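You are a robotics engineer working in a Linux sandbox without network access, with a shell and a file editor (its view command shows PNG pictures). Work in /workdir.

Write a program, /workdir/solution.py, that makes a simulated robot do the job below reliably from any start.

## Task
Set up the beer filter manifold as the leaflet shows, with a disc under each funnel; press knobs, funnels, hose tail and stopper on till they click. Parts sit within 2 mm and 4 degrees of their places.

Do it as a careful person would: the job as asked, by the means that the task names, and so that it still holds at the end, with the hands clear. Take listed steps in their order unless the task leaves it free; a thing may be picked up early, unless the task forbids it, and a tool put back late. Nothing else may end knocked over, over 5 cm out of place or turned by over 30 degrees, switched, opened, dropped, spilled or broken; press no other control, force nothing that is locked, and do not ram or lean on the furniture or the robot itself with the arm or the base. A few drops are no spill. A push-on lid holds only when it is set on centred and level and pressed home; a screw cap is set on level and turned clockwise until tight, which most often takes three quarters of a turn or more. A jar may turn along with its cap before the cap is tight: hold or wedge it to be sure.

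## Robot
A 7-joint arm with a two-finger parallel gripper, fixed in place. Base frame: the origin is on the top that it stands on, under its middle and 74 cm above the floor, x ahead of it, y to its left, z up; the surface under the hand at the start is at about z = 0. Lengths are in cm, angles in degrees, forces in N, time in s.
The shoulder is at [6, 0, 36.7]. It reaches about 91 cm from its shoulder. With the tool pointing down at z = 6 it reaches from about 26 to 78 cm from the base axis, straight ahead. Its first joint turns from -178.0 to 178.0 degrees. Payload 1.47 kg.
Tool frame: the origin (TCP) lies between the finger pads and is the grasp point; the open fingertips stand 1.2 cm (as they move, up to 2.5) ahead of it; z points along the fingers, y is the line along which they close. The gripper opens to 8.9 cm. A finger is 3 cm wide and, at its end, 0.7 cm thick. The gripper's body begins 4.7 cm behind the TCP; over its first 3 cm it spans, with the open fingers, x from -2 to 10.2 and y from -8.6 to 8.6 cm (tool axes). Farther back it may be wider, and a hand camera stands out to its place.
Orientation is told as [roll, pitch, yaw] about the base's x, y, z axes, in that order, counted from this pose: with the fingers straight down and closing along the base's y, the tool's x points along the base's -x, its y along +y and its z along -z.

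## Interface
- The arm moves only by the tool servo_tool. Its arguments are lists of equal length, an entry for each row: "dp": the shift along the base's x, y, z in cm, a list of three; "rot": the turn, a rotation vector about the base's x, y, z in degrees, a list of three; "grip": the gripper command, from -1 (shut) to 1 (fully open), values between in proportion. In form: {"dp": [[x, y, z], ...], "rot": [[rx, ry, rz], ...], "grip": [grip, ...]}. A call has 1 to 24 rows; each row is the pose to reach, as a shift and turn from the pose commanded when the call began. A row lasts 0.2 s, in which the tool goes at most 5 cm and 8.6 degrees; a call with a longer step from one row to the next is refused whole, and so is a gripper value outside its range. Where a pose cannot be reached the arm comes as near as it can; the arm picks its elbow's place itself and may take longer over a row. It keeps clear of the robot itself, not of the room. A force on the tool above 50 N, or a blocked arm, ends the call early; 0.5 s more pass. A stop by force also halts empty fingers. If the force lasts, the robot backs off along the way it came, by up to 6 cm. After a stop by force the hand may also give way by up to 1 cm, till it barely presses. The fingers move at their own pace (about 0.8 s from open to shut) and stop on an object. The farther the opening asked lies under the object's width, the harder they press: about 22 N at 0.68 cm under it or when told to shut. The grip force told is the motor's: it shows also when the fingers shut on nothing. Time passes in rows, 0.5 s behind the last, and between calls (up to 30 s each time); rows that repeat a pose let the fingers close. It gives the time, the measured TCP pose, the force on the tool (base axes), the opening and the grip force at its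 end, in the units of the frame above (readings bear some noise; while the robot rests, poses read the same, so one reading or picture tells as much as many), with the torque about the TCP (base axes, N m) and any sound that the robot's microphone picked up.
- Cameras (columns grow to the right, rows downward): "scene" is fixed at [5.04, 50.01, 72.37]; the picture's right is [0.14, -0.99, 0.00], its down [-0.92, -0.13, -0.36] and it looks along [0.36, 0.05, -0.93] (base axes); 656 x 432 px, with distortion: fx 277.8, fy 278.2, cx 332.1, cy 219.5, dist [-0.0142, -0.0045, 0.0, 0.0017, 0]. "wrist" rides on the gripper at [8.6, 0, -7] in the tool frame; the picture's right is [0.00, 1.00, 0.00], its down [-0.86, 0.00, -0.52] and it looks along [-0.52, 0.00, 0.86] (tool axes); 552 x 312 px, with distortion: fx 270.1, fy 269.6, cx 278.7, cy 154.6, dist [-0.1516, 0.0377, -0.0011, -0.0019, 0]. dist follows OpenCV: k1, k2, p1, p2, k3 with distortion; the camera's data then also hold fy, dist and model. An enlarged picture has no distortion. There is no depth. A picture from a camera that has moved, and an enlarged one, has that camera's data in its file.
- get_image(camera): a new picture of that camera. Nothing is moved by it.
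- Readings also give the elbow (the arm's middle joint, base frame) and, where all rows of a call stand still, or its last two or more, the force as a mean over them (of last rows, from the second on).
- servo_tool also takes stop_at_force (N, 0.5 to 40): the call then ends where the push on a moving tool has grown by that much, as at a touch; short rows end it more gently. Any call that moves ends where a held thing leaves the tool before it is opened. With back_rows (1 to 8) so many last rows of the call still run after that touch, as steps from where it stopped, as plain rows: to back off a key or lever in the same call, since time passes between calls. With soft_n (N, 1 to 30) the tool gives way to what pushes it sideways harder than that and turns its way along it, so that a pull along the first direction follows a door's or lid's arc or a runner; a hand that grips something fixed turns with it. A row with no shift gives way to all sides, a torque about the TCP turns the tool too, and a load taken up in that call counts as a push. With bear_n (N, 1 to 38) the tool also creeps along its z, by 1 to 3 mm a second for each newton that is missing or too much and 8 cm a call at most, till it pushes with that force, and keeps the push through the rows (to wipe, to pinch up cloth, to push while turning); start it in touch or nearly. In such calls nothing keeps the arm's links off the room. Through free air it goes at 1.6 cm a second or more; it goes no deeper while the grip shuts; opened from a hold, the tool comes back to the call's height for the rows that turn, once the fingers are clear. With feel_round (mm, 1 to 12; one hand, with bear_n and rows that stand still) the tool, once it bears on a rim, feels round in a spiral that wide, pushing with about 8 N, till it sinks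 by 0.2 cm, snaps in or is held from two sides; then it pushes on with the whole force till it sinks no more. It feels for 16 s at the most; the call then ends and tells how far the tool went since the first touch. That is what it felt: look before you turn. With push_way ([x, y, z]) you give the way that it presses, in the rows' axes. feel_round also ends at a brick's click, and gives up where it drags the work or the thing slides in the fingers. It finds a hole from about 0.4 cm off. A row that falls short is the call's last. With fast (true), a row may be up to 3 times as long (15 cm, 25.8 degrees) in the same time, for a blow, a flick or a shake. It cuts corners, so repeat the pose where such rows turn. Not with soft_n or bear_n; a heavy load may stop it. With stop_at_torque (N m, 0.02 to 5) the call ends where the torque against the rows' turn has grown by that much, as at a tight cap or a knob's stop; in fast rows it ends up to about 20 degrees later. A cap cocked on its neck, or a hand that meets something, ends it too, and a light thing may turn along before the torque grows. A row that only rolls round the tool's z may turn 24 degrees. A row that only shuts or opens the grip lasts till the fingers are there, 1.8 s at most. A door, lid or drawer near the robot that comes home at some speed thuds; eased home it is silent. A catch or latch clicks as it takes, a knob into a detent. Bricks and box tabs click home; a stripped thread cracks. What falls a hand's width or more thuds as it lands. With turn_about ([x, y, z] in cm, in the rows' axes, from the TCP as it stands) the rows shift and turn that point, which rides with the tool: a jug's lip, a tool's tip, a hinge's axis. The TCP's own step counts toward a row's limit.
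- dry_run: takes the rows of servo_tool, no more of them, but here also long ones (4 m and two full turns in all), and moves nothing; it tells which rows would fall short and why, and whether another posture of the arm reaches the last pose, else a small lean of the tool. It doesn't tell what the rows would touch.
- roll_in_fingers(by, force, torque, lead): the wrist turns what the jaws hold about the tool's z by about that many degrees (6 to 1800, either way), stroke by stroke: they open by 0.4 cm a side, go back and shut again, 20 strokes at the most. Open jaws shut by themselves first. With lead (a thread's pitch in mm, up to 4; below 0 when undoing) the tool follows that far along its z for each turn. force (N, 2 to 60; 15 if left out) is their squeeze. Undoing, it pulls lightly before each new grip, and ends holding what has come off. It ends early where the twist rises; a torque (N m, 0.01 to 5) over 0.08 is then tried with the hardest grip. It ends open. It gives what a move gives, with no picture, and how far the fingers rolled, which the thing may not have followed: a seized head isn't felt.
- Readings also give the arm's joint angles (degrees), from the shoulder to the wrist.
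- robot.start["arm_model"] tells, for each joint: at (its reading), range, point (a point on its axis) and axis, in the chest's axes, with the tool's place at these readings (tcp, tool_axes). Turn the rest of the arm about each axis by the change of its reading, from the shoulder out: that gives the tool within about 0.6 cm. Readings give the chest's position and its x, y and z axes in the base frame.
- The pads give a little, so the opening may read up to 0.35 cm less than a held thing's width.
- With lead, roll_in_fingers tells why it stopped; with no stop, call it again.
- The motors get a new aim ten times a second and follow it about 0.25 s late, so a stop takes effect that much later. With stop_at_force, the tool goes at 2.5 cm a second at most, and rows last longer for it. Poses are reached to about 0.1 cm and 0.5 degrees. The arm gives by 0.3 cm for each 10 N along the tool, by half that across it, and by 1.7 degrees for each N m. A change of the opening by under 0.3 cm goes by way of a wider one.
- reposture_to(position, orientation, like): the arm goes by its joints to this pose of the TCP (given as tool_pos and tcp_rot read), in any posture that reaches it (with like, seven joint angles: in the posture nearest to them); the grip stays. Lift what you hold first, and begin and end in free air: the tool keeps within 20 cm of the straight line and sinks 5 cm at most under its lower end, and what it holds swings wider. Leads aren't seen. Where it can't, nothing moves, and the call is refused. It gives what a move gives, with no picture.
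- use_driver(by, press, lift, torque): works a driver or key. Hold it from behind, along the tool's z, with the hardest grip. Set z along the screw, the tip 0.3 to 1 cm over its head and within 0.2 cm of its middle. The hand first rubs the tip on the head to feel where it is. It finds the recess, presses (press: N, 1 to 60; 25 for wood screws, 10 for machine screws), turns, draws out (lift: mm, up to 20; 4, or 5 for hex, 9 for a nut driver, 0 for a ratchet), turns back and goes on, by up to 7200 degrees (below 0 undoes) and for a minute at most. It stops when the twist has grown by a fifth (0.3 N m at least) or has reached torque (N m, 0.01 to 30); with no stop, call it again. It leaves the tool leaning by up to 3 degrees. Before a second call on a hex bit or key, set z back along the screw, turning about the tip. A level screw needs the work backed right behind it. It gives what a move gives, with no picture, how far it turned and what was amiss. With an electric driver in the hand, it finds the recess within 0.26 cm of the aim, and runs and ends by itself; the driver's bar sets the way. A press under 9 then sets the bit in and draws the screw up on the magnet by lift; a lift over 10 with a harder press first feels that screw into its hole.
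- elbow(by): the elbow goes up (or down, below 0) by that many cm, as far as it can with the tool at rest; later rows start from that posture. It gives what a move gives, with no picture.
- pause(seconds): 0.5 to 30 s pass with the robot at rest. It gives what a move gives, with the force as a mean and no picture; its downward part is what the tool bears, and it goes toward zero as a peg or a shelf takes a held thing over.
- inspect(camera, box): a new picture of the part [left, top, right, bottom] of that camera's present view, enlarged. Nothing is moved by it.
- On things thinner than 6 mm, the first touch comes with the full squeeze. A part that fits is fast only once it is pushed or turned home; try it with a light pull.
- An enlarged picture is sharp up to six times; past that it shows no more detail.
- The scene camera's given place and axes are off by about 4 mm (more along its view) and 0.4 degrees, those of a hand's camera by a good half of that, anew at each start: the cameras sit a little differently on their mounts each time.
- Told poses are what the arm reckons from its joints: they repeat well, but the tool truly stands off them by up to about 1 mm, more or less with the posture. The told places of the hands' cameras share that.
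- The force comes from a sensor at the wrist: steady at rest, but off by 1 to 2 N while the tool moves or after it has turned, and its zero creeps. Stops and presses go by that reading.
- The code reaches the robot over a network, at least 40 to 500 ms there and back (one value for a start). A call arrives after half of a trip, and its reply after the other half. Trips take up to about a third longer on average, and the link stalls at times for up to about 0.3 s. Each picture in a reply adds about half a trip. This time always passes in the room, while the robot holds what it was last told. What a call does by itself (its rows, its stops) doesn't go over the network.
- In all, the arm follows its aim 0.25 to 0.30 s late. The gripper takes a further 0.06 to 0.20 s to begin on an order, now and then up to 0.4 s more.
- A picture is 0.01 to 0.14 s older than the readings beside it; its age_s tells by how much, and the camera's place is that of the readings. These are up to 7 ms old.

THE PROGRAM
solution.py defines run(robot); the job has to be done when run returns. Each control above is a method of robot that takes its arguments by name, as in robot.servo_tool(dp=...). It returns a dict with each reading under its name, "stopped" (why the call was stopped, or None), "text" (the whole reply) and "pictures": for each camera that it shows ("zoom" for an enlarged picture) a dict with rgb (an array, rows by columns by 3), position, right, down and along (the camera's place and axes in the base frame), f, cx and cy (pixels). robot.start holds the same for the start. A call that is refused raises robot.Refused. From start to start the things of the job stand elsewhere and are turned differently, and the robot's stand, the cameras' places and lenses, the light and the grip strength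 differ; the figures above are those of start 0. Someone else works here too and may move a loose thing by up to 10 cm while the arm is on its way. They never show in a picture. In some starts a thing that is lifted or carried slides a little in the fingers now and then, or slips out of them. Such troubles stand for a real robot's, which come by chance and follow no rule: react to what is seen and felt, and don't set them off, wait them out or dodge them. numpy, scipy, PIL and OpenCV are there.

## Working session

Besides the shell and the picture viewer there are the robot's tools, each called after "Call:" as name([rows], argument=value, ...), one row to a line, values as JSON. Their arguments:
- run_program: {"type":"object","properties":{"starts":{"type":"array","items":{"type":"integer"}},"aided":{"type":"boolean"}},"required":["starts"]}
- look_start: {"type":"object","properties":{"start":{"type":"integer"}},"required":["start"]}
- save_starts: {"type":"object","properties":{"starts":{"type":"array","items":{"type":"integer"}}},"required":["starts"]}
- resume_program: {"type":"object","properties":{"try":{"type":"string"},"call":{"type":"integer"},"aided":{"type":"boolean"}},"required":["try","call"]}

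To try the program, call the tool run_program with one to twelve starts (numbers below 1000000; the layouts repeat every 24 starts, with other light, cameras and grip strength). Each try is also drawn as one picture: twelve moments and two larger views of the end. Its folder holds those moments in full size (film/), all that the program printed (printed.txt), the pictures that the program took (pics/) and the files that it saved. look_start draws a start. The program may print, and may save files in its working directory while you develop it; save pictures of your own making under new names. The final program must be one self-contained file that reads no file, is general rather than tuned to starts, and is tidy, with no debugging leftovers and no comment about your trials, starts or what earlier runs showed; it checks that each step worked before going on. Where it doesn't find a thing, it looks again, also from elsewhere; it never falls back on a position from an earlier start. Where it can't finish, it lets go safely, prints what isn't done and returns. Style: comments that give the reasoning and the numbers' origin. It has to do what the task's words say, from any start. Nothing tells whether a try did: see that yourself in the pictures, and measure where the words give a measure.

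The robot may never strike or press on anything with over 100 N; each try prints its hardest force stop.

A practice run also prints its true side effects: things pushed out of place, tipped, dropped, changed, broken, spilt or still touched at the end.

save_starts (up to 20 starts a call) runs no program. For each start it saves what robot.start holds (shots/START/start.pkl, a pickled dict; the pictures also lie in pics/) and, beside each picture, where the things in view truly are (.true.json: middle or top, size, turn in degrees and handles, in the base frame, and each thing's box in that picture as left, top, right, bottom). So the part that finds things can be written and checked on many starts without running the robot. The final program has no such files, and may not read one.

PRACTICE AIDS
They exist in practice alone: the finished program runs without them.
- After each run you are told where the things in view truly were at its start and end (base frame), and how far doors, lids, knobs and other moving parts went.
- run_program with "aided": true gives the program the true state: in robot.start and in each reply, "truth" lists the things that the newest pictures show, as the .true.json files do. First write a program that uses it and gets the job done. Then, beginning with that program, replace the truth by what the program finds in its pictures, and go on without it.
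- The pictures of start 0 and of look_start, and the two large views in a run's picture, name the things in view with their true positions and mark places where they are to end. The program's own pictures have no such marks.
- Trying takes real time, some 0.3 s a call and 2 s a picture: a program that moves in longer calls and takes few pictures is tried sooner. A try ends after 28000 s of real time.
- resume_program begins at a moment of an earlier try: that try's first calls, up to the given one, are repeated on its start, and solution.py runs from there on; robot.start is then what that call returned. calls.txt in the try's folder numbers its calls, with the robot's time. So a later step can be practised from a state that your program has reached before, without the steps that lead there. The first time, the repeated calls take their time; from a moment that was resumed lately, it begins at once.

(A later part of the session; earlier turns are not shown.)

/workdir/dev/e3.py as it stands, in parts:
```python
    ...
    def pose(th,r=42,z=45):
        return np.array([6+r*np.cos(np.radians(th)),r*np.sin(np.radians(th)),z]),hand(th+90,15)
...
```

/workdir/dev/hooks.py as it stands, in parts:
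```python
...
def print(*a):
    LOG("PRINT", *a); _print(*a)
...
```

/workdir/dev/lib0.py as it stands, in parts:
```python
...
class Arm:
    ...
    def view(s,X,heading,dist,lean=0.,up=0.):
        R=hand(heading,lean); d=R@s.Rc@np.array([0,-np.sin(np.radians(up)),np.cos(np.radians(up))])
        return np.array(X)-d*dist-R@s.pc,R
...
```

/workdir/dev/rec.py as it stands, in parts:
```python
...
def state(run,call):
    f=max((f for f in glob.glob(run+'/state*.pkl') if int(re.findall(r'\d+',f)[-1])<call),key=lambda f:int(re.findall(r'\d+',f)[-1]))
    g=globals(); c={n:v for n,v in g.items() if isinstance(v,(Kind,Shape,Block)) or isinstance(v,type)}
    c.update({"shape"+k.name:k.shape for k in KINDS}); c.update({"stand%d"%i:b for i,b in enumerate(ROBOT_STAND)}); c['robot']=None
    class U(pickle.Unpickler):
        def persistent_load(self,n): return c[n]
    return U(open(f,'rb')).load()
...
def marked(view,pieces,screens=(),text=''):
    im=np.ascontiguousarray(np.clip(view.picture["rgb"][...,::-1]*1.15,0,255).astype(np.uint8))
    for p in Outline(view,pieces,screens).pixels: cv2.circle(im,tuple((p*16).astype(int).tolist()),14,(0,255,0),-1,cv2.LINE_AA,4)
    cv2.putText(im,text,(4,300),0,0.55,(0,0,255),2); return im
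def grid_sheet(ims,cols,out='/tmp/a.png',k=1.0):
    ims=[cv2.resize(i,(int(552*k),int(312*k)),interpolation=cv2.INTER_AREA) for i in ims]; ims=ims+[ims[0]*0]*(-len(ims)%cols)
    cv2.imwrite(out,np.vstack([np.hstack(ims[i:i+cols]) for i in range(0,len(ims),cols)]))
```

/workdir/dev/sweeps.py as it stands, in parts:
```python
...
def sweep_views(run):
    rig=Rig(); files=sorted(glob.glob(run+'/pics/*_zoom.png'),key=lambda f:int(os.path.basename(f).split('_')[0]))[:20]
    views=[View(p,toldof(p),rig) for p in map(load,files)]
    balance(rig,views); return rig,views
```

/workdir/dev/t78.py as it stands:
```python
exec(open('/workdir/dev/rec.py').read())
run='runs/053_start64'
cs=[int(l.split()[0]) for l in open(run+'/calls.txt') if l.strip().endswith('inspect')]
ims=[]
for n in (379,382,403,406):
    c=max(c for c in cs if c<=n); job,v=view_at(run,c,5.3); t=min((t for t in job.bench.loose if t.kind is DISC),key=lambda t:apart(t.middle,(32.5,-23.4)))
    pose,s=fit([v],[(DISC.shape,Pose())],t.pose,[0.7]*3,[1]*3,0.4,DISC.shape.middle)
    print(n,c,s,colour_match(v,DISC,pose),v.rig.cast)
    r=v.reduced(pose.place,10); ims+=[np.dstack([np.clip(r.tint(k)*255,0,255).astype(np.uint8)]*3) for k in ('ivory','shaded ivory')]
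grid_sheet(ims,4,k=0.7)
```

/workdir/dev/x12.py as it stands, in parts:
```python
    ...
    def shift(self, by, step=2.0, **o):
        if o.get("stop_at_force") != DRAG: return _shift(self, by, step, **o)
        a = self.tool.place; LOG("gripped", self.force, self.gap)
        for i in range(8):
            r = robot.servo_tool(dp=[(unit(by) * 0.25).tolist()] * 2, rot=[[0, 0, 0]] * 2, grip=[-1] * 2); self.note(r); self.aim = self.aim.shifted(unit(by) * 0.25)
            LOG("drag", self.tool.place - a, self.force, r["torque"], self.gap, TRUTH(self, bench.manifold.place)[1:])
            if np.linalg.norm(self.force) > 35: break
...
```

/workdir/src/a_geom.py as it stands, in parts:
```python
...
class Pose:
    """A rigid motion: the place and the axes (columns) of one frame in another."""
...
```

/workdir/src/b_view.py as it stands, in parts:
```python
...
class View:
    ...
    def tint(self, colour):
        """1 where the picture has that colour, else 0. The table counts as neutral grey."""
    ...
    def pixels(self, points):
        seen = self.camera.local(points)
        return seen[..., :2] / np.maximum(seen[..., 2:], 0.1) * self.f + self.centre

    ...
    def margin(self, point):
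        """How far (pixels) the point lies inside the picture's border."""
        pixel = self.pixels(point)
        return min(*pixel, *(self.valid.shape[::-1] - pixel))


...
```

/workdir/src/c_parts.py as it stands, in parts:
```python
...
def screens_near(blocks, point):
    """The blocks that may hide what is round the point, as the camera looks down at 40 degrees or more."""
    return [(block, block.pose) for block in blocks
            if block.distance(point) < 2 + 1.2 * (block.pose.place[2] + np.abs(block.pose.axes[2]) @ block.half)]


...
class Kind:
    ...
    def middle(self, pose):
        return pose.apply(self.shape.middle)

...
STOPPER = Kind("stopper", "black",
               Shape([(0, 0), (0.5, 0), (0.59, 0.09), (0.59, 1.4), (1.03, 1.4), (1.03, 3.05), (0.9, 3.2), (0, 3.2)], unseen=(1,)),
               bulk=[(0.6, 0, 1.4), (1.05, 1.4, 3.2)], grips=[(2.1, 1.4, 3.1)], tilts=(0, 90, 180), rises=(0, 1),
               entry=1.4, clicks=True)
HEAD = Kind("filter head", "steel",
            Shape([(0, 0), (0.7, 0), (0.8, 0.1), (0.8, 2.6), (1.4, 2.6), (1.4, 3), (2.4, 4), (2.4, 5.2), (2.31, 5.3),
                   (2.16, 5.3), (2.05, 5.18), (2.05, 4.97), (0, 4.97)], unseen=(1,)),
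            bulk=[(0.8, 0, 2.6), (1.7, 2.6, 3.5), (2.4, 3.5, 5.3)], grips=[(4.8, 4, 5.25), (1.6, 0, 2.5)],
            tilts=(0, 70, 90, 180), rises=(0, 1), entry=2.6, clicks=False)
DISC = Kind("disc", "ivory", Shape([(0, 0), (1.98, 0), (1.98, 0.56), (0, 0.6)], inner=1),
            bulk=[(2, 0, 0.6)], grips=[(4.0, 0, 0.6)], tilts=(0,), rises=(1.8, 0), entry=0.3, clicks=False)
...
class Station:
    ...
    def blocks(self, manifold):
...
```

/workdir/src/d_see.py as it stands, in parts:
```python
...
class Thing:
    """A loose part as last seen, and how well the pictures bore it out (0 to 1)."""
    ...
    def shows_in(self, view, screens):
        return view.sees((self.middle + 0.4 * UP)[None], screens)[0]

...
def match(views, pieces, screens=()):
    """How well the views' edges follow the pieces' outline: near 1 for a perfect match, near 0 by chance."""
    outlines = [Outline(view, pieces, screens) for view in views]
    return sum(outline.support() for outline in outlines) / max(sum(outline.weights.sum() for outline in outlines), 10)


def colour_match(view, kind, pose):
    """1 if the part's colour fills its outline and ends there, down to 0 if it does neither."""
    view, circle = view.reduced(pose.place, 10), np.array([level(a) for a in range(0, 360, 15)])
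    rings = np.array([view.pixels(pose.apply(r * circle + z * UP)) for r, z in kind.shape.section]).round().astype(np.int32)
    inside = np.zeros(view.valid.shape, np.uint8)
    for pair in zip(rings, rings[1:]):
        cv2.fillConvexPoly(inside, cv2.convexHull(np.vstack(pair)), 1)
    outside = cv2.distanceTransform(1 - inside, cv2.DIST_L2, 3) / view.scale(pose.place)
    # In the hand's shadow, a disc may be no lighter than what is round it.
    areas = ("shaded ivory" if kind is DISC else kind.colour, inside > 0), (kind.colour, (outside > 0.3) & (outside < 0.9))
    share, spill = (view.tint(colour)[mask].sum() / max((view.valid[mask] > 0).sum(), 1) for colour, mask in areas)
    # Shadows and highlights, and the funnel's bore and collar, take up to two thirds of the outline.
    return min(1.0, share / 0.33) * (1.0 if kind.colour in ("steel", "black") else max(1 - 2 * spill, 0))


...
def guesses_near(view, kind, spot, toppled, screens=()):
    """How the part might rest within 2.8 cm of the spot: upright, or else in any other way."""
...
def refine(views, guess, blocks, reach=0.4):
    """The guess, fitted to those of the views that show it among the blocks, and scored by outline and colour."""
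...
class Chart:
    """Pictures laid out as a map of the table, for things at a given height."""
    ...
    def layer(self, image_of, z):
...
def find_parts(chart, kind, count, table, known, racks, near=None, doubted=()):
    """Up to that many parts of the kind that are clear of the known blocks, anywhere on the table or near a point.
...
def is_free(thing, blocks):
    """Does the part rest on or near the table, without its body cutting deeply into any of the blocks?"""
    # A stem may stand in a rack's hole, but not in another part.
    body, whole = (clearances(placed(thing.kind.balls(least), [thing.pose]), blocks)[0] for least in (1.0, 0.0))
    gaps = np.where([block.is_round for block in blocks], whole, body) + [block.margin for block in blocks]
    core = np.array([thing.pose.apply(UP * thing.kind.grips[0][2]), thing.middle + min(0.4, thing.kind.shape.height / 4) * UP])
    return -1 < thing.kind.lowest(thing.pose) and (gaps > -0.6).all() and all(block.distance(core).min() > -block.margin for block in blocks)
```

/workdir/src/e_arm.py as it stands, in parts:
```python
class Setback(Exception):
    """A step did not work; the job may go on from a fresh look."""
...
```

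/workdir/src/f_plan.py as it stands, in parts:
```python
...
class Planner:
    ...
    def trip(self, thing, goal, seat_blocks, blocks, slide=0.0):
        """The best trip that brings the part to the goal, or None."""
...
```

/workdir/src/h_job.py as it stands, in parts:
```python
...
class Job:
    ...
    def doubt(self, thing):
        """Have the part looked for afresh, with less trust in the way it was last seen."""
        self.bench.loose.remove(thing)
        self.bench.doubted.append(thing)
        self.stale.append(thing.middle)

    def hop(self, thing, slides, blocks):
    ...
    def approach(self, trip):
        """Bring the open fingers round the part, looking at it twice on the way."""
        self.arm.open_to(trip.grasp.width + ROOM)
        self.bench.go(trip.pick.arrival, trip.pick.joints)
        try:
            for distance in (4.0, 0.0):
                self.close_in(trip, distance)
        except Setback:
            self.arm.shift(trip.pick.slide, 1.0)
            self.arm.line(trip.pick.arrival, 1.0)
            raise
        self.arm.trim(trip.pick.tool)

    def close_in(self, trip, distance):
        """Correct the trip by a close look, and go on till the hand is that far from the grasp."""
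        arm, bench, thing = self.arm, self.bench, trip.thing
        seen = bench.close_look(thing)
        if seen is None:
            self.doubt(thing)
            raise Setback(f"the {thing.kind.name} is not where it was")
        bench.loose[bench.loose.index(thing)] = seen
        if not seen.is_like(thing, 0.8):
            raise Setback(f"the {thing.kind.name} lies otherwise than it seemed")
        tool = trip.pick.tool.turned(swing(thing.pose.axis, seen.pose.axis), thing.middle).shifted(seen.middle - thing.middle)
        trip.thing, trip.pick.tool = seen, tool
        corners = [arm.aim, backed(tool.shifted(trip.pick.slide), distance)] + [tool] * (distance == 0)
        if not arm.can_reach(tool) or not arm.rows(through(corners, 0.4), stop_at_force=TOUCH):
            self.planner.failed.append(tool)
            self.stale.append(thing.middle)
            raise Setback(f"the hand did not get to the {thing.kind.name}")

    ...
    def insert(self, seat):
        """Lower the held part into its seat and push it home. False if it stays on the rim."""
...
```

View /tmp/a.png

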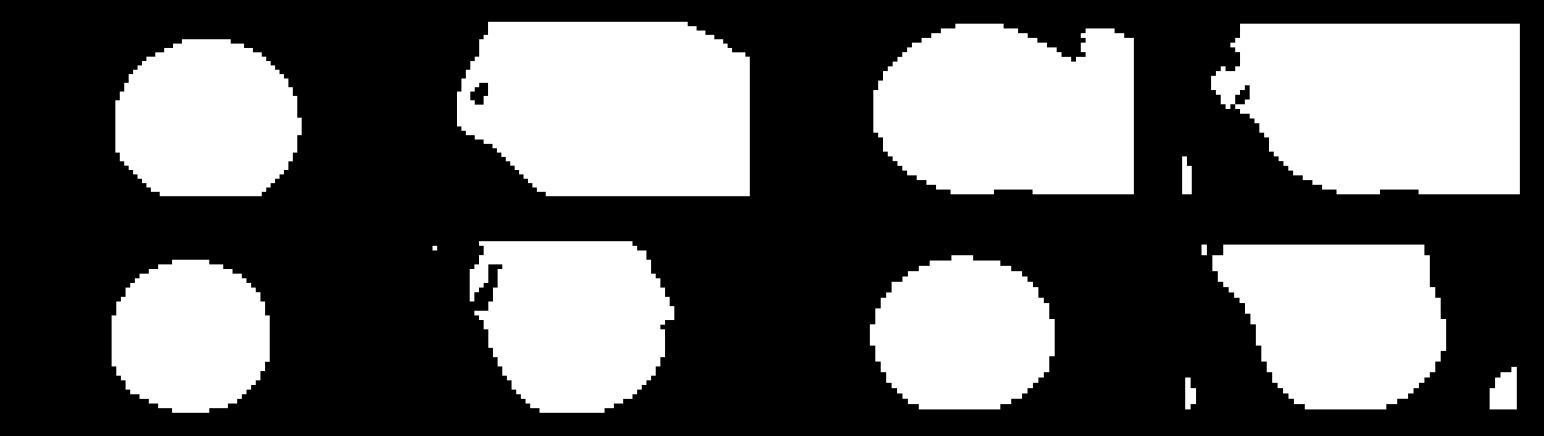

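```bash
cd /workdir && python - <<'EOF'
import sys; sys.path.insert(0,'dev'); from sub import sub
sub('d_see.py',
('''    # In the hand's shadow, a disc may be no lighter than what is round it.
    areas = ("shaded ivory" if kind is DISC else kind.colour, inside > 0), (kind.colour, (outside > 0.3) & (outside < 0.9))
    share, spill = (view.tint(colour)[mask].sum() / max((view.valid[mask] > 0).sum(), 1) for colour, mask in areas)
''','''    within = beyond = view.tint(kind.colour)
    if kind is DISC:
        # In the hand's shadow, a disc may be no lighter than what is round it. The sheen on its rest is like it, but darker.
        grey = view.rgb[..., 1]
        within, beyond = view.tint("shaded ivory"), beyond * (grey > 0.75 * cv2.mean(grey, inside)[0])
    areas = (within, inside > 0), (beyond, (outside > 0.3) & (outside < 0.9))
    share, spill = (tint[mask].sum() / max((view.valid[mask] > 0).sum(), 1) for tint, mask in areas)
'''))
sub('h_job.py',
('''        except Setback:
            self.arm.shift(trip.pick.slide, 1.0)
''','''        except Setback:
            self.planner.failed.append(trip.pick.tool)
            self.arm.shift(trip.pick.slide, 1.0)
'''),
('''            self.planner.failed.append(tool)
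            self.stale.append(thing.middle)
            raise Setback(f"the hand did not get''','''            self.stale.append(thing.middle)
            raise Setback(f"the hand did not get'''))
EOF
OMP_NUM_THREADS=1 python dev/t78.py; dev/build.sh
```

```text
379 379 0.9360844910817633 1.0 [1.0468278 1.0125097 0.9404611]
382 382 0.9106041128890793 1.0 [1.0468278 1.0125097 0.9404611]
403 403 0.0 0.0 [1.0468278 1.0125097 0.9404611]
406 406 0.0 0.0 [1.0468278 1.0125097 0.9404611]
2125 lines
```

Call:
run_program(starts=[96,97,98,99,100,101])

```text
start 96: the program ran to its end; ended at 1128 s after 735 calls; force stops 0; side effects: none; picture: runs/054_start96/film.png
truly, at the start (base frame, cm): filter manifold middle [28.4, 20.9, 4.1], turned 90.0 degrees; filter head middle [17.4, 17.7, 2.7], turned 69.0 degrees; sintered disc middle [26.0, -3.2, 2.1], turned -89.0 degrees; funnel lid middle [43.5, 52.7, 1.4], turned 167.0 degrees; filter head middle [36.3, -22.3, 2.7], turned 13.0 degrees; sintered disc middle [26.1, -11.2, 2.1], turned -89.0 degrees; funnel lid middle [1.0, 69.1, 1.4], turned 148.0 degrees; filter head middle [49.6, -14.6, 2.7], turned -108.0 degrees; sintered disc middle [26.2, -19.2, 2.1], turned -89.0 degrees; funnel lid middle [18.9, 50.4, 1.4], turned -82.0 degrees; filter funnel middle [6.9, 45.0, 3.4], turned -99.0 degrees; valve knob middle [44.7, 62.9, 1.0], turned 53.0 degrees; filter funnel middle [10.0, 56.3, 3.4], turned 95.0 degrees; valve knob middle [29.8, 72.3, 1.0], turned -39.0 degrees; filter funnel middle [19.8, 65.2, 3.4], turned 17.0 degrees; valve knob middle [33.0, 65.1, 1.0], turned 159.0 degrees
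truly, at the end (base frame, cm): filter manifold middle [28.4, 20.9, 4.1], turned 90.0 degrees; funnel lid middle [28.3, 20.9, 17.6], turned 161.0 degrees; funnel lid middle [28.2, 30.4, 17.6], turned 108.0 degrees; funnel lid middle [28.2, 11.4, 17.6], turned -137.0 degrees; filter funnel middle [28.2, 11.4, 13.5], turned -168.0 degrees; valve knob middle [33.4, 20.9, 5.8], turned 119.0 degrees; filter funnel middle [28.2, 20.9, 13.5], turned 48.0 degrees; valve knob middle [33.4, 30.4, 5.8], turned 53.0 degrees; filter funnel middle [28.2, 30.4, 13.5], turned -10.0 degrees; valve knob middle [33.4, 11.4, 5.8], turned -141.0 degrees; hose tail middle [28.2, 36.4, 7.5], turned -102.0 degrees; end stopper middle [28.2, 5.4, 6.6], turned -88.0 degrees; manifold leaflet middle [54.5, 21.4, 13.3], turned -90.0 degrees
Looking again, as the valve knob is not where it was.

start 97: the program ran to its end; ended at 1120 s after 708 calls; force stops 0; side effects: none; picture: runs/054_start97/film.png
truly, at the start (base frame, cm): filter manifold middle [30.2, 12.2, 4.1], turned -89.0 degrees; filter head middle [45.4, -0.4, 2.7], turned -52.0 degrees; sintered disc middle [30.8, -14.6, 2.1], turned -78.0 degrees; funnel lid middle [9.9, 25.6, 1.4], turned -154.0 degrees; filter head middle [20.1, -29.6, 3.2], turned -97.0 degrees; sintered disc middle [32.4, -22.4, 2.1], turned -78.0 degrees; funnel lid middle [13.0, 60.7, 1.4], turned 158.0 degrees; filter head middle [21.4, -37.4, 2.7], turned -79.0 degrees; sintered disc middle [34.1, -30.3, 2.1], turned -78.0 degrees; funnel lid middle [42.9, 38.8, 1.4], turned -84.0 degrees; filter funnel middle [36.8, 49.2, 3.4], turned 139.0 degrees; valve knob middle [22.2, 38.6, 1.0], turned 157.0 degrees; filter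 funnel middle [24.3, 47.3, 3.4], turned 143.0 degrees; valve knob middle [18.2, 20.4, 1.0], turned -19.0 degrees; filter funnel middle [30.1, 57.8, 3.4], turned 90.0 degrees; valve knob middle [47.0, 19.9, 1.0], turned 111.0 degrees
truly, at the end (base frame, cm): filter manifold middle [30.1, 12.2, 4.1], turned -89.0 degrees; funnel lid middle [30.1, 21.8, 17.6], turned 59.0 degrees; funnel lid middle [30.6, 2.8, 17.6], turned 80.0 degrees; funnel lid middle [30.3, 12.2, 17.6], turned -100.0 degrees; filter funnel middle [30.3, 12.2, 13.5], turned 108.0 degrees; valve knob middle [25.3, 2.6, 5.8], turned -110.0 degrees; filter funnel middle [30.0, 21.8, 13.5], turned 82.0 degrees; valve knob middle [24.8, 21.6, 5.8], turned -66.0 degrees; filter funnel middle [30.5, 2.8, 13.5], turned 33.0 degrees; valve knob middle [25.1, 12.1, 5.8], turned 164.0 degrees; hose tail middle [30.6, -3.3, 7.5], turned 97.0 degrees; manifold leaflet middle [61.1, 10.6, 13.3], turned -89.0 degrees; fitting holder middle [44.0, -17.0, 1.3], turned -90.0 degrees

start 98: the program ran to its end; ended at 1172 s after 799 calls; force stops 0; side effects: none; picture: runs/054_start98/film.png
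truly, at the start (base frame, cm): filter manifold middle [29.5, 14.8, 4.1], turned -78.0 degrees; filter head middle [44.6, 5.4, 2.7], turned -7.0 degrees; sintered disc middle [32.0, -10.5, 2.1], turned -87.0 degrees; funnel lid middle [6.4, 28.3, 1.4], turned 16.0 degrees; filter head middle [22.7, -19.7, 3.7], turned -93.0 degrees; sintered disc middle [32.4, -18.5, 2.1], turned -87.0 degrees; funnel lid middle [45.0, 31.5, 1.4], turned 116.0 degrees; filter head middle [12.9, -30.0, 2.7], turned 11.0 degrees; sintered disc middle [32.9, -26.5, 2.1], turned -87.0 degrees; funnel lid middle [51.3, 40.7, 1.4], turned -104.0 degrees; filter funnel middle [29.1, 62.9, 3.4], turned 100.0 degrees; valve knob middle [44.5, 44.0, 1.0], turned -23.0 degrees; filter funnel middle [23.8, 51.6, 3.4], turned 115.0 degrees; valve knob middle [3.1, 56.3, 1.0], turned 125.0 degrees; filter funnel middle [10.7, 46.9, 3.4], turned 129.0 degrees; valve knob middle [35.9, 46.2, 1.0], turned 36.0 degrees
truly, at the end (base frame, cm): filter manifold middle [29.5, 14.8, 4.1], turned -78.0 degrees; funnel lid middle [29.7, 14.9, 17.6], turned -111.0 degrees; funnel lid middle [27.8, 24.2, 17.6], turned 119.0 degrees; funnel lid middle [31.6, 5.5, 17.6], turned -125.0 degrees; filter funnel middle [31.6, 5.5, 13.5], turned 40.0 degrees; filter funnel middle [27.8, 24.1, 13.5], turned 73.0 degrees; valve knob middle [26.5, 4.5, 5.8], turned 81.0 degrees; filter funnel middle [29.6, 14.9, 13.5], turned 79.0 degrees; valve knob middle [22.7, 23.1, 5.8], turned 118.0 degrees; hose tail middle [32.8, -0.3, 7.5], turned 31.0 degrees; end stopper middle [26.6, 30.0, 6.6], turned -87.0 degrees; manifold leaflet middle [61.9, 13.0, 13.3], turned -90.0 degrees; disc rest middle [32.4, -18.5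, 0.9], turned -87.0 degrees; filter head holder middle [22.7, -19.7, 1.8], turned -93.0 degrees; fitting holder middle [44.0, -17.0, 1.3], turned -90.0 degrees
Looking again, as the valve knob is not where it was.
Looking again, as the stopper lies otherwise than it seemed.
Looking again, as the filter head is not where it was.
Looking again, as the filter head is not where it was.
Looking again, as the filter head is not where it was.

start 99: the program ran to its end; ended at 1322 s after 709 calls; force stops 0; side effects: none; picture: runs/054_start99/film.png
truly, at the start (base frame, cm): filter manifold middle [31.3, -17.0, 4.1], turned -90.0 degrees; filter head middle [23.1, -41.5, 1.9], turned -104.0 degrees; sintered disc middle [33.4, -41.1, 2.1], turned -90.0 degrees; funnel lid middle [39.5, 12.8, 1.4], turned -14.0 degrees; filter head middle [27.2, -69.5, 2.7], turned -145.0 degrees; sintered disc middle [33.4, -49.1, 2.1], turned -90.0 degrees; funnel lid middle [37.7, 26.7, 1.4], turned -104.0 degrees; filter head middle [18.5, -68.3, 2.7], turned -99.0 degrees; sintered disc middle [33.4, -57.1, 2.1], turned -90.0 degrees; funnel lid middle [48.9, 20.5, 1.4], turned 81.0 degrees; filter funnel middle [42.6, -11.1, 3.4], turned 98.0 degrees; valve knob middle [43.4, 5.1, 1.0], turned -13.0 degrees; filter funnel middle [50.0, 30.9, 3.4], turned -92.0 degrees; valve knob middle [20.7, -9.8, 1.0], turned 130.0 degrees; filter funnel middle [26.8, 15.6, 3.4], turned 121.0 degrees; valve knob middle [21.1, -2.5, 1.0], turned 134.0 degrees
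truly, at the end (base frame, cm): filter manifold middle [31.3, -17.0, 4.1], turned -90.0 degrees; funnel lid middle [31.5, -7.5, 17.6], turned -57.0 degrees; funnel lid middle [31.5, -26.5, 17.6], turned -172.0 degrees; funnel lid middle [31.5, -17.0, 17.6], turned 19.0 degrees; filter funnel middle [31.5, -7.5, 13.5], turned 53.0 degrees; valve knob middle [26.3, -26.5, 5.8], turned -102.0 degrees; filter funnel middle [31.4, -26.5, 13.5], turned -170.0 degrees; valve knob middle [26.3, -7.5, 5.8], turned 144.0 degrees; filter funnel middle [31.4, -17.0, 13.5], turned 49.0 degrees; valve knob middle [26.3, -17.0, 5.8], turned -171.0 degrees; hose tail middle [31.5, -32.5, 7.5], turned -145.0 degrees; end stopper middle [31.5, -1.5, 6.6], turned 108.0 degrees; manifold leaflet middle [61.9, -17.0, 13.3], turned -90.0 degrees; disc rest middle [33.4, -49.1, 0.9], turned -90.0 degrees; fitting holder middle [44.0, -47.0, 1.3], turned -90.0 degrees; filter head holder middle [16.2, -47.1, 1.8], turned -111.0 degrees

start 100: the program ran to its end; ended at 1110 s after 748 calls; force stops 0; side effects: none; picture: runs/054_start100/film.png
truly, at the start (base frame, cm): filter manifold middle [28.9, 12.0, 4.1], turned -84.0 degrees; filter head middle [27.3, -13.3, 2.0], turned 80.0 degrees; sintered disc middle [33.1, -14.8, 2.1], turned -84.0 degrees; funnel lid middle [25.5, 41.4, 1.4], turned 143.0 degrees; filter head middle [9.9, -25.2, 2.7], turned -88.0 degrees; sintered disc middle [33.9, -22.7, 2.1], turned -84.0 degrees; funnel lid middle [51.1, 42.6, 1.4], turned -26.0 degrees; filter head middle [39.1, -43.3, 2.7], turned 26.0 degrees; sintered disc middle [34.7, -30.7, 2.1], turned -84.0 degrees; funnel lid middle [37.9, 63.5, 1.4],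 turned 116.0 degrees; filter funnel middle [12.3, 36.6, 3.4], turned -21.0 degrees; valve knob middle [42.7, 31.6, 1.0], turned -17.0 degrees; filter funnel middle [1.1, 36.5, 3.4], turned 94.0 degrees; valve knob middle [34.5, 45.4, 1.0], turned 104.0 degrees; filter funnel middle [11.4, 58.4, 3.4], turned 75.0 degrees; valve knob middle [41.3, 20.0, 1.0], turned 72.0 degrees
truly, at the end (base frame, cm): filter manifold middle [28.9, 12.0, 4.1], turned -84.0 degrees; filter head middle [28.1, 21.5, 8.3], turned -153.0 degrees; funnel lid middle [28.1, 21.5, 17.6], turned 122.0 degrees; funnel lid middle [29.0, 12.1, 17.6], turned -49.0 degrees; funnel lid middle [30.0, 2.6, 17.6], turned 68.0 degrees; filter funnel middle [28.1, 21.5, 13.5], turned -49.0 degrees; valve knob middle [23.9, 11.5, 5.8], turned 36.0 degrees; filter funnel middle [29.0, 12.1, 13.5], turned 18.0 degrees; valve knob middle [24.8, 2.1, 5.8], turned 75.0 degrees; filter funnel middle [30.0, 2.6, 13.5], turned -5.0 degrees; valve knob middle [22.9, 21.0, 5.8], turned -167.0 degrees; hose tail middle [30.6, -3.4, 7.5], turned 98.0 degrees; end stopper middle [27.5, 27.5, 6.6], turned 129.0 degrees; fitting holder middle [44.0, -17.0, 1.3], turned -90.0 degrees; filter head holder middle [21.5, -20.6, 1.8], turned -92.0 degrees; manifold leaflet middle [61.3, 14.0, 13.3], turned -92.0 degrees
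Looking again, as the valve knob is not home.
Looking again, as the stopper is not where it was.

start 101: the program ran to its end; ended at 1146 s after 767 calls; force stops 0; side effects: none; picture: runs/054_start101/film.png
truly, at the start (base frame, cm): filter manifold middle [32.7, 2.7, 4.1], turned -87.0 degrees; filter head middle [55.0, -28.6, 2.7], turned -159.0 degrees; sintered disc middle [33.7, -23.0, 2.1], turned -90.0 degrees; funnel lid middle [13.7, 39.3, 1.4], turned 99.0 degrees; filter head middle [13.3, -34.8, 2.7], turned -142.0 degrees; sintered disc middle [33.7, -31.0, 2.1], turned -90.0 degrees; funnel lid middle [46.2, 18.4, 1.4], turned 139.0 degrees; filter head middle [16.0, -51.6, 2.7], turned 83.0 degrees; sintered disc middle [33.7, -39.0, 2.1], turned -90.0 degrees; funnel lid middle [42.0, 29.1, 1.4], turned -108.0 degrees; filter funnel middle [29.2, 39.6, 3.4], turned -126.0 degrees; valve knob middle [35.2, 53.8, 1.0], turned 87.0 degrees; filter funnel middle [10.4, 28.9, 3.4], turned -135.0 degrees; valve knob middle [34.2, 31.4, 1.0], turned 171.0 degrees; filter funnel middle [50.7, 45.3, 3.4], turned 29.0 degrees; valve knob middle [40.1, 44.1, 1.0], turned 14.0 degrees
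truly, at the end (base frame, cm): filter manifold middle [32.6, 2.7, 4.1], turned -87.0 degrees; funnel lid middle [33.3, -6.8, 17.6], turned 24.0 degrees; funnel lid middle [32.3, 12.1, 17.6], turned 109.0 degrees; funnel lid middle [32.8, 2.7, 17.6], turned -150.0 degrees; filter funnel middle [32.8, 2.7, 13.5], turned 180.0 degrees; valve knob middle [28.1, -7.1, 5.8], turned 48.0 degrees; filter funnel middle [32.3, 12.1, 13.5], turned 103.0 degrees; valve knob middle [27.1, 11.9, 5.8], turned -155.0 degrees; filter funnel middle [33.3, -6.8, 13.5], turned -24.0 degrees; valve knob middle [27.6, 2.4, 5.8], turned -147.0 degrees; hose tail middle [33.6, -12.8, 7.5], turned -69.0 degrees; manifold leaflet middle [61.9, 1.1, 13.3], turned -90.0 degrees; fitting holder middle [44.0, -27.0, 1.3], turned -90.0 degrees
Looking again, as the valve knob is not home.
Looking again, as the filter head lies otherwise than it seemed.
Looking again, as the filter head is not where it was.
```

```bash
cd /workdir && python dev/brief.py runs/054_start* | grep -v "PLAN lid.*t0 -> right socket a0" | cut -c1-210
```

```text
===== runs/054_start100
   #73 found 17; weak: head[24.8, -13.0, 0.9]:0.72t70 
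#137 PLAN valve knob [34.56, 45.32, 0.0] t0 -> right valve a-6 w2.4 tip [1.05, 0.39] gaps 6.01 0.73
   #169 PRINT Looking again, as the valve knob is not home. 
   #182 PRESSED ['snap'] 
#218 PLAN stopper [45.29, -3.22, 0.0] t0 -> black port a0 w2.1 tip [0.0, 1.55] gaps 3.57 0.4
   #231 look none 
   #232 PRINT Looking again, as the stopper is not where it was. 
   #242 look_round [45.36, -3.16, 1.6] gone [] new [('stopper', [40.6, -8.3, 1.0], 91, np.float64(0.81))] 
#242 PLAN stopper [39.55, -9.43, 1.06] t90 -> black port a-55 w2.1 tip [0.0, 2.25] gaps 1.2 0.32
   #262 load 0.87 d [-0.1, -0.0, -0.0] turn [0.08, -3.51, -0.11] 
#271 PLAN filter head [24.85, -12.95, 0.91] t70 -> left socket a40 w4.8 tip [0.28, 3.36] gaps 0.99 2.76
   #297 load 0.53 d [0.43, -0.01, 0.0] turn [0.06, 7.66, 0.05] 
   #301 FEEL [-0.43, -0.07, 1.51] 
   #302 insert True [0.8, -0.03, -0.25] F [-2.85, 0.33, 2.31] [] 
   #748 END (1321s)
===== runs/054_start101
   #72 found 17; weak:  
#137 PLAN valve knob [35.25, 53.89, 0.0] t0 -> right valve a0 w2.4 tip [0.0, 0.25] gaps 7.84 0.84
   #171 PRINT Looking again, as the valve knob is not home. 
   #184 PRESSED ['snap'] 
#248 PLAN filter head [54.84, -28.6, 1.0] t0 -> left socket a0 w4.8 tip [0.0, 3.48] gaps 4.17 2.49
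   #259 look 0.81 d [0.17, 0.06, -1.0] tilt 0.0 low 0.0 along% 0.24 
   #259 PRINT Looking again, as the filter head lies otherwise than it seemed. 
#329 PLAN filter head [16.01, -51.54, 0.0] t0 -> right socket a0 w4.8 tip [0.0, 3.48] gaps 7.62 2.43
   #341 look none 
   #342 PRINT Looking again, as the filter head is not where it was. 
   #351 look_round [16.07, -51.55, 2.65] gone [] new [('filter head', [26.6, -51.3, 1.7], 67, np.float64(0.72))] 
#351 PLAN filter head [29.03, -51.26, 0.69] t66 -> right socket a25 w4.8 tip [0.46, 3.63] gaps 2.78 2.71
   #767 END (1263s)
===== runs/054_start96
   #72 found 17; weak:  
#103 PLAN valve knob [44.92, 62.76, 0.0] t0 -> middle valve a6 w2.4 tip [0.06, 0.4] gaps 4.64 0.97
   #118 look none 
   #119 PRINT Looking again, as the valve knob is not where it was. 
   #128 look_round [44.69, 62.88, 1.0] gone [] new [('valve knob', [38.3, 64.6, 1.0], 0, np.float64(0.84))] 
#222 PLAN stopper [42.08, 22.97, 0.0] t0 -> black port a0 w2.1 tip [0.0, 1.55] gaps 1.37 0.42
   #252 FEEL [-0.01, -0.04, 1.13] 
   #735 END (1166s)
===== runs/054_start97
   #74 found 17; weak:  
#269 PLAN filter head [20.15, -29.44, 0.0] t0 -> middle socket a6 w4.8 tip [-0.98, 3.42] gaps 0.47 2.71
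   #279 look 0.74 d [-0.02, -0.09, 0.44] tilt 0.0 low 0.44 along% 0.0 
   #282 look 0.62 d [0.06, 0.01, -0.44] tilt 0.0 low 0.0 along% -1.03 
#535 PLAN funnel [36.56, 49.25, 0.0] t0 -> middle socket a0 w5.6 tip [0.0, 4.3] gaps 5.89 4.51
   #539 below disc True 0.88 dz 0.07 off 0.07 tilt 1.84 views 1 
   #708 END (1175s)
===== runs/054_start98
   #72 found 17; weak: head[48.4, 3.0, 4.5]:0.38t179 
#102 PLAN valve knob [44.14, 44.09, 0.0] t0 -> middle valve a0 w2.4 tip [0.0, 0.25] gaps 2.82 0.78
   #111 look 0.87 d [0.32, -0.03, 0.0] tilt 0.0 low 0.0 along% 0.04 
#133 PLAN valve knob [2.86, 56.23, 0.0] t0 -> right valve a-6 w2.4 tip [-0.06, 0.4] gaps 4.73 0.84
   #145 look none 
   #146 PRINT Looking again, as the valve knob is not where it was. 
   #155 look_round [3.08, 56.32, 1.0] gone [] new [('valve knob', [12.1, 59.6, 1.0], 0, np.float64(0.92))] 
#190 PLAN hose tail [41.4, -8.84, 0.0] t0 -> red port a0 w2.1 tip [0.0, 1.55] gaps 1.01 0.38
   #216 FEEL [0.04, 0.06, 1.11] 
#220 PLAN stopper [49.97, -14.64, 1.0] t0 -> black port a0 w2.1 tip [0.0, 1.55] gaps 2.16 0.35
   #232 look 0.76 d [0.05, -0.15, -1.0] tilt 0.0 low -0.0 along% -0.58 
   #232 PRINT Looking again, as the stopper lies otherwise than it seemed. 
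#333 PLAN filter head [48.39, 3.03, 4.49] t179 -> [43.83, -39.79, 0.89] a135 w1.6 tip [-0.32, 1.78] gaps 3.12 23.69
   #338 look none 
   #338 PRINT Looking again, as the filter head is not where it was. 
   #348 look_round [48.39, 3.03, 1.84] gone [] new [('filter head', [44.8, -12.2, 2.6], 0, np.float64(0.39))] 
#348 PLAN filter head [44.78, -12.17, 0.0] t0 -> right socket a0 w4.8 tip [0.0, 3.48] gaps 0.81 2.49
   #356 look none 
   #356 PRINT Looking again, as the filter head is not where it was. 
   #366 look_round [44.78, -12.17, 2.65] gone [] new [('filter head', [34.4, -25.3, 2.6], 0, np.float64(0.43))] 
#366 PLAN filter head [34.44, -25.33, 0.0] t0 -> right socket a0 w4.8 tip [0.0, 3.48] gaps 0.89 2.49
   #375 look none 
   #375 PRINT Looking again, as the filter head is not where it was. 
   #385 look_round [34.44, -25.33, 2.65] gone [] new [('filter head', [22.8, -19.7, 3.6], 0, np.float64(0.66))] 
#534 PLAN disc [32.95, -26.37, 1.8] t0 -> right socket a0 w4.0 tip [0.0, -0.9] gaps 0.3 4.17
   #588 check disc True 0.96 dz -0.09 off 0.01 tilt 0.5 views 1 
   #799 END (1395s)
===== runs/054_start99
   #73 found 17; weak: head[20.8, -40.3, 1.3]:0.54t75 
#73 PLAN valve knob [20.71, -9.79, 0.0] t0 -> left valve a-13 w2.4 tip [-0.09, 0.56] gaps 0.31 0.82
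   #100 FEEL [0.12, -0.01, 0.85] 
#104 PLAN valve knob [21.09, -2.51, 0.0] t0 -> middle valve a-25 w2.4 tip [-1.27, 0.83] gaps 0.97 0.84
#301 PLAN filter head [20.78, -40.29, 1.31] t75 -> right socket a-25 w4.8 tip [-0.46, 3.63] gaps 0.94 2.72
   #325 load 0.64 d [-0.3, 0.0, 0.17] turn [-0.09, -6.7, 0.04] 
#619 PLAN lid [48.79, 20.56, 0.0] t0 -> middle socket a0 w1.6 tip [0.0, 1.15] gaps 6.79 4.23
   #652 check lid True 0.51 dz 0.01 off 0.03 tilt 0.13 views 1 
   #685 check lid True 0.52 dz -0.05 off 0.03 tilt 0.3 views 1 
   #709 END (1431s)
```

```bash
cd /workdir && cat dev/sweeps.py && cat > dev/t79.py <<'EOF'
exec(open('/workdir/dev/layouts.py').read())
run=sys.argv[1]; job=state(run,80); b=job.bench; _,V=sweep_views(run)
for v in V: v.rig=job.arm.rig; v.tints={}
print([ (r.pose.place.round(1),r.half) for r in b.racks])
b.loose=[t for t in b.loose if t.kind not in (HEAD,STOPPER)]; known=b.blocks(); ch=Chart(V)
true=Thing(HEAD,Pose(eval(sys.argv[2])),1)
r=refine(V,true,known); print('refined',r.middle.round(2),r.score,is_free(r,known))
signs=4*ch.layer(curved_edges,HEAD.shape.middle[2]+0.25+1); near=np.linalg.norm(ch.GRID[...,:2]-true.middle[:2],axis=2)<2; print('signs',signs[near].max())
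ims=[]
for v in V:
    if true.shows_in(v,[]):
        g=guesses_near(v,HEAD,np.round(true.middle/4)*4*[1,1,0],False,screens_near(known,true.middle))
        print(round(v.margin(true.middle)),round(match([v],[(HEAD.shape,r.pose)],screens_near(known,true.middle)),2),round(colour_match(v,HEAD,r.pose),2),[(x.middle.round(1).tolist(),round(x.score,2),is_free(x,known)) for x in g])
        im=marked(v,[(HEAD.shape,r.pose)],screens_near(known,true.middle)); c=v.pixels(r.middle).astype(int); im=np.pad(im,((100,100),(100,100),(0,0))); ims.append(cv2.resize(im[c[1]+55:c[1]+145,c[0]+20:c[0]+180],(552,312),interpolation=cv2.INTER_CUBIC))
print([(t.middle.round(1),round(t.score,2)) for t in find_parts(ch,HEAD,3,b.table,known,b.racks)])
grid_sheet(ims,3,k=0.8)
EOF
OMP_NUM_THREADS=1 python dev/t79.py runs/054_start98 "(22.7,-19.7,1.0)"
```

```text
exec(open('/workdir/dev/rec.py').read())
def sweep_runs():
    out=[]
    for d in sorted(glob.glob('/workdir/runs/0*')):
        if int(d.split('/')[-1][:3])<16 or not os.path.exists(d+'/calls.txt'): continue
        n=sum(l.strip().endswith('inspect') for l in open(d+'/calls.txt'))
        if n>=19 and n==len(glob.glob(d+'/pics/*_zoom.png')): out.append(d)
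    return sorted(glob.glob('/workdir/runs/011_*'))+out
def sweep_views(run):
    rig=Rig(); files=sorted(glob.glob(run+'/pics/*_zoom.png'),key=lambda f:int(os.path.basename(f).split('_')[0]))[:20]
    views=[View(p,toldof(p),rig) for p in map(load,files)]
    balance(rig,views); return rig,views
[(array([ 22.8, -19.6,   1.8]), array([10.8 ,  1.95,  1.8 ])), (array([ 22.8, -19.6,   0.2]), array([10.8 ,  3.2 ,  0.25])), (array([ 44. , -16.8,   1.2]), array([5.6 , 1.95, 1.2 ])), (array([ 44. , -16.8,   0.2]), array([5.6 , 3.2 , 0.25]))]
refined [ 22.96 -19.7    3.32] 0.6445068329355277 True
signs 1.699737
130 0.69 1.0 [([23.0, -19.5, 2.6], np.float64(0.64), np.False_), ([23.0, -19.8, 3.6], np.float64(0.64), True)]
34 0.6 1.0 [([22.7, -19.7, 2.6], np.float64(0.64), np.False_), ([23.1, -19.7, 3.6], np.float64(0.64), True)]
[(array([44.7,  5.4,  2.6]), np.float64(0.75)), (array([ 13.1, -30.1,   2.6]), np.float64(0.72)), (array([ 23. , -19.7,   3.3]), np.float64(0.64))]
```

View /tmp/a.png

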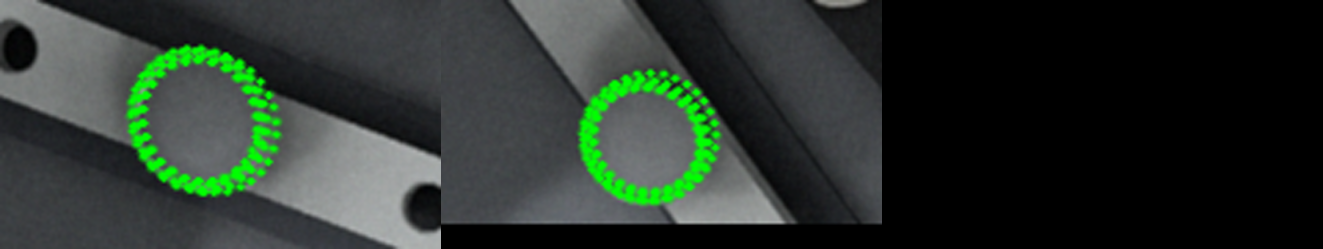

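```bash
cd /workdir && ls && wc -l src/*.py && cat dev/build.sh
```

```text
dev
pics
runs
shots
solution.py
src
start0
   174 src/a_geom.py
   173 src/b_view.py
   186 src/c_parts.py
   320 src/d_see.py
   237 src/e_arm.py
   262 src/f_plan.py
   214 src/g_bench.py
   419 src/h_job.py
  1985 total
#!/bin/bash
# usage: build.sh [final]
cd /workdir; python - "$@" <<'PY'
import glob,sys
parts=[open(f).read().strip('\n') for f in sorted(glob.glob('src/*.py'))]
s='\n\n\n'.join(parts)+'\n'
if 'final' not in sys.argv: s+=open('dev/hooks.py').read()
for extra in sys.argv[1:]:
    if extra.endswith('.py'): s+=open(extra).read()
open('solution.py','w').write(s); compile(s,'solution.py','exec'); print(len(s.splitlines()),'lines')
PY
```

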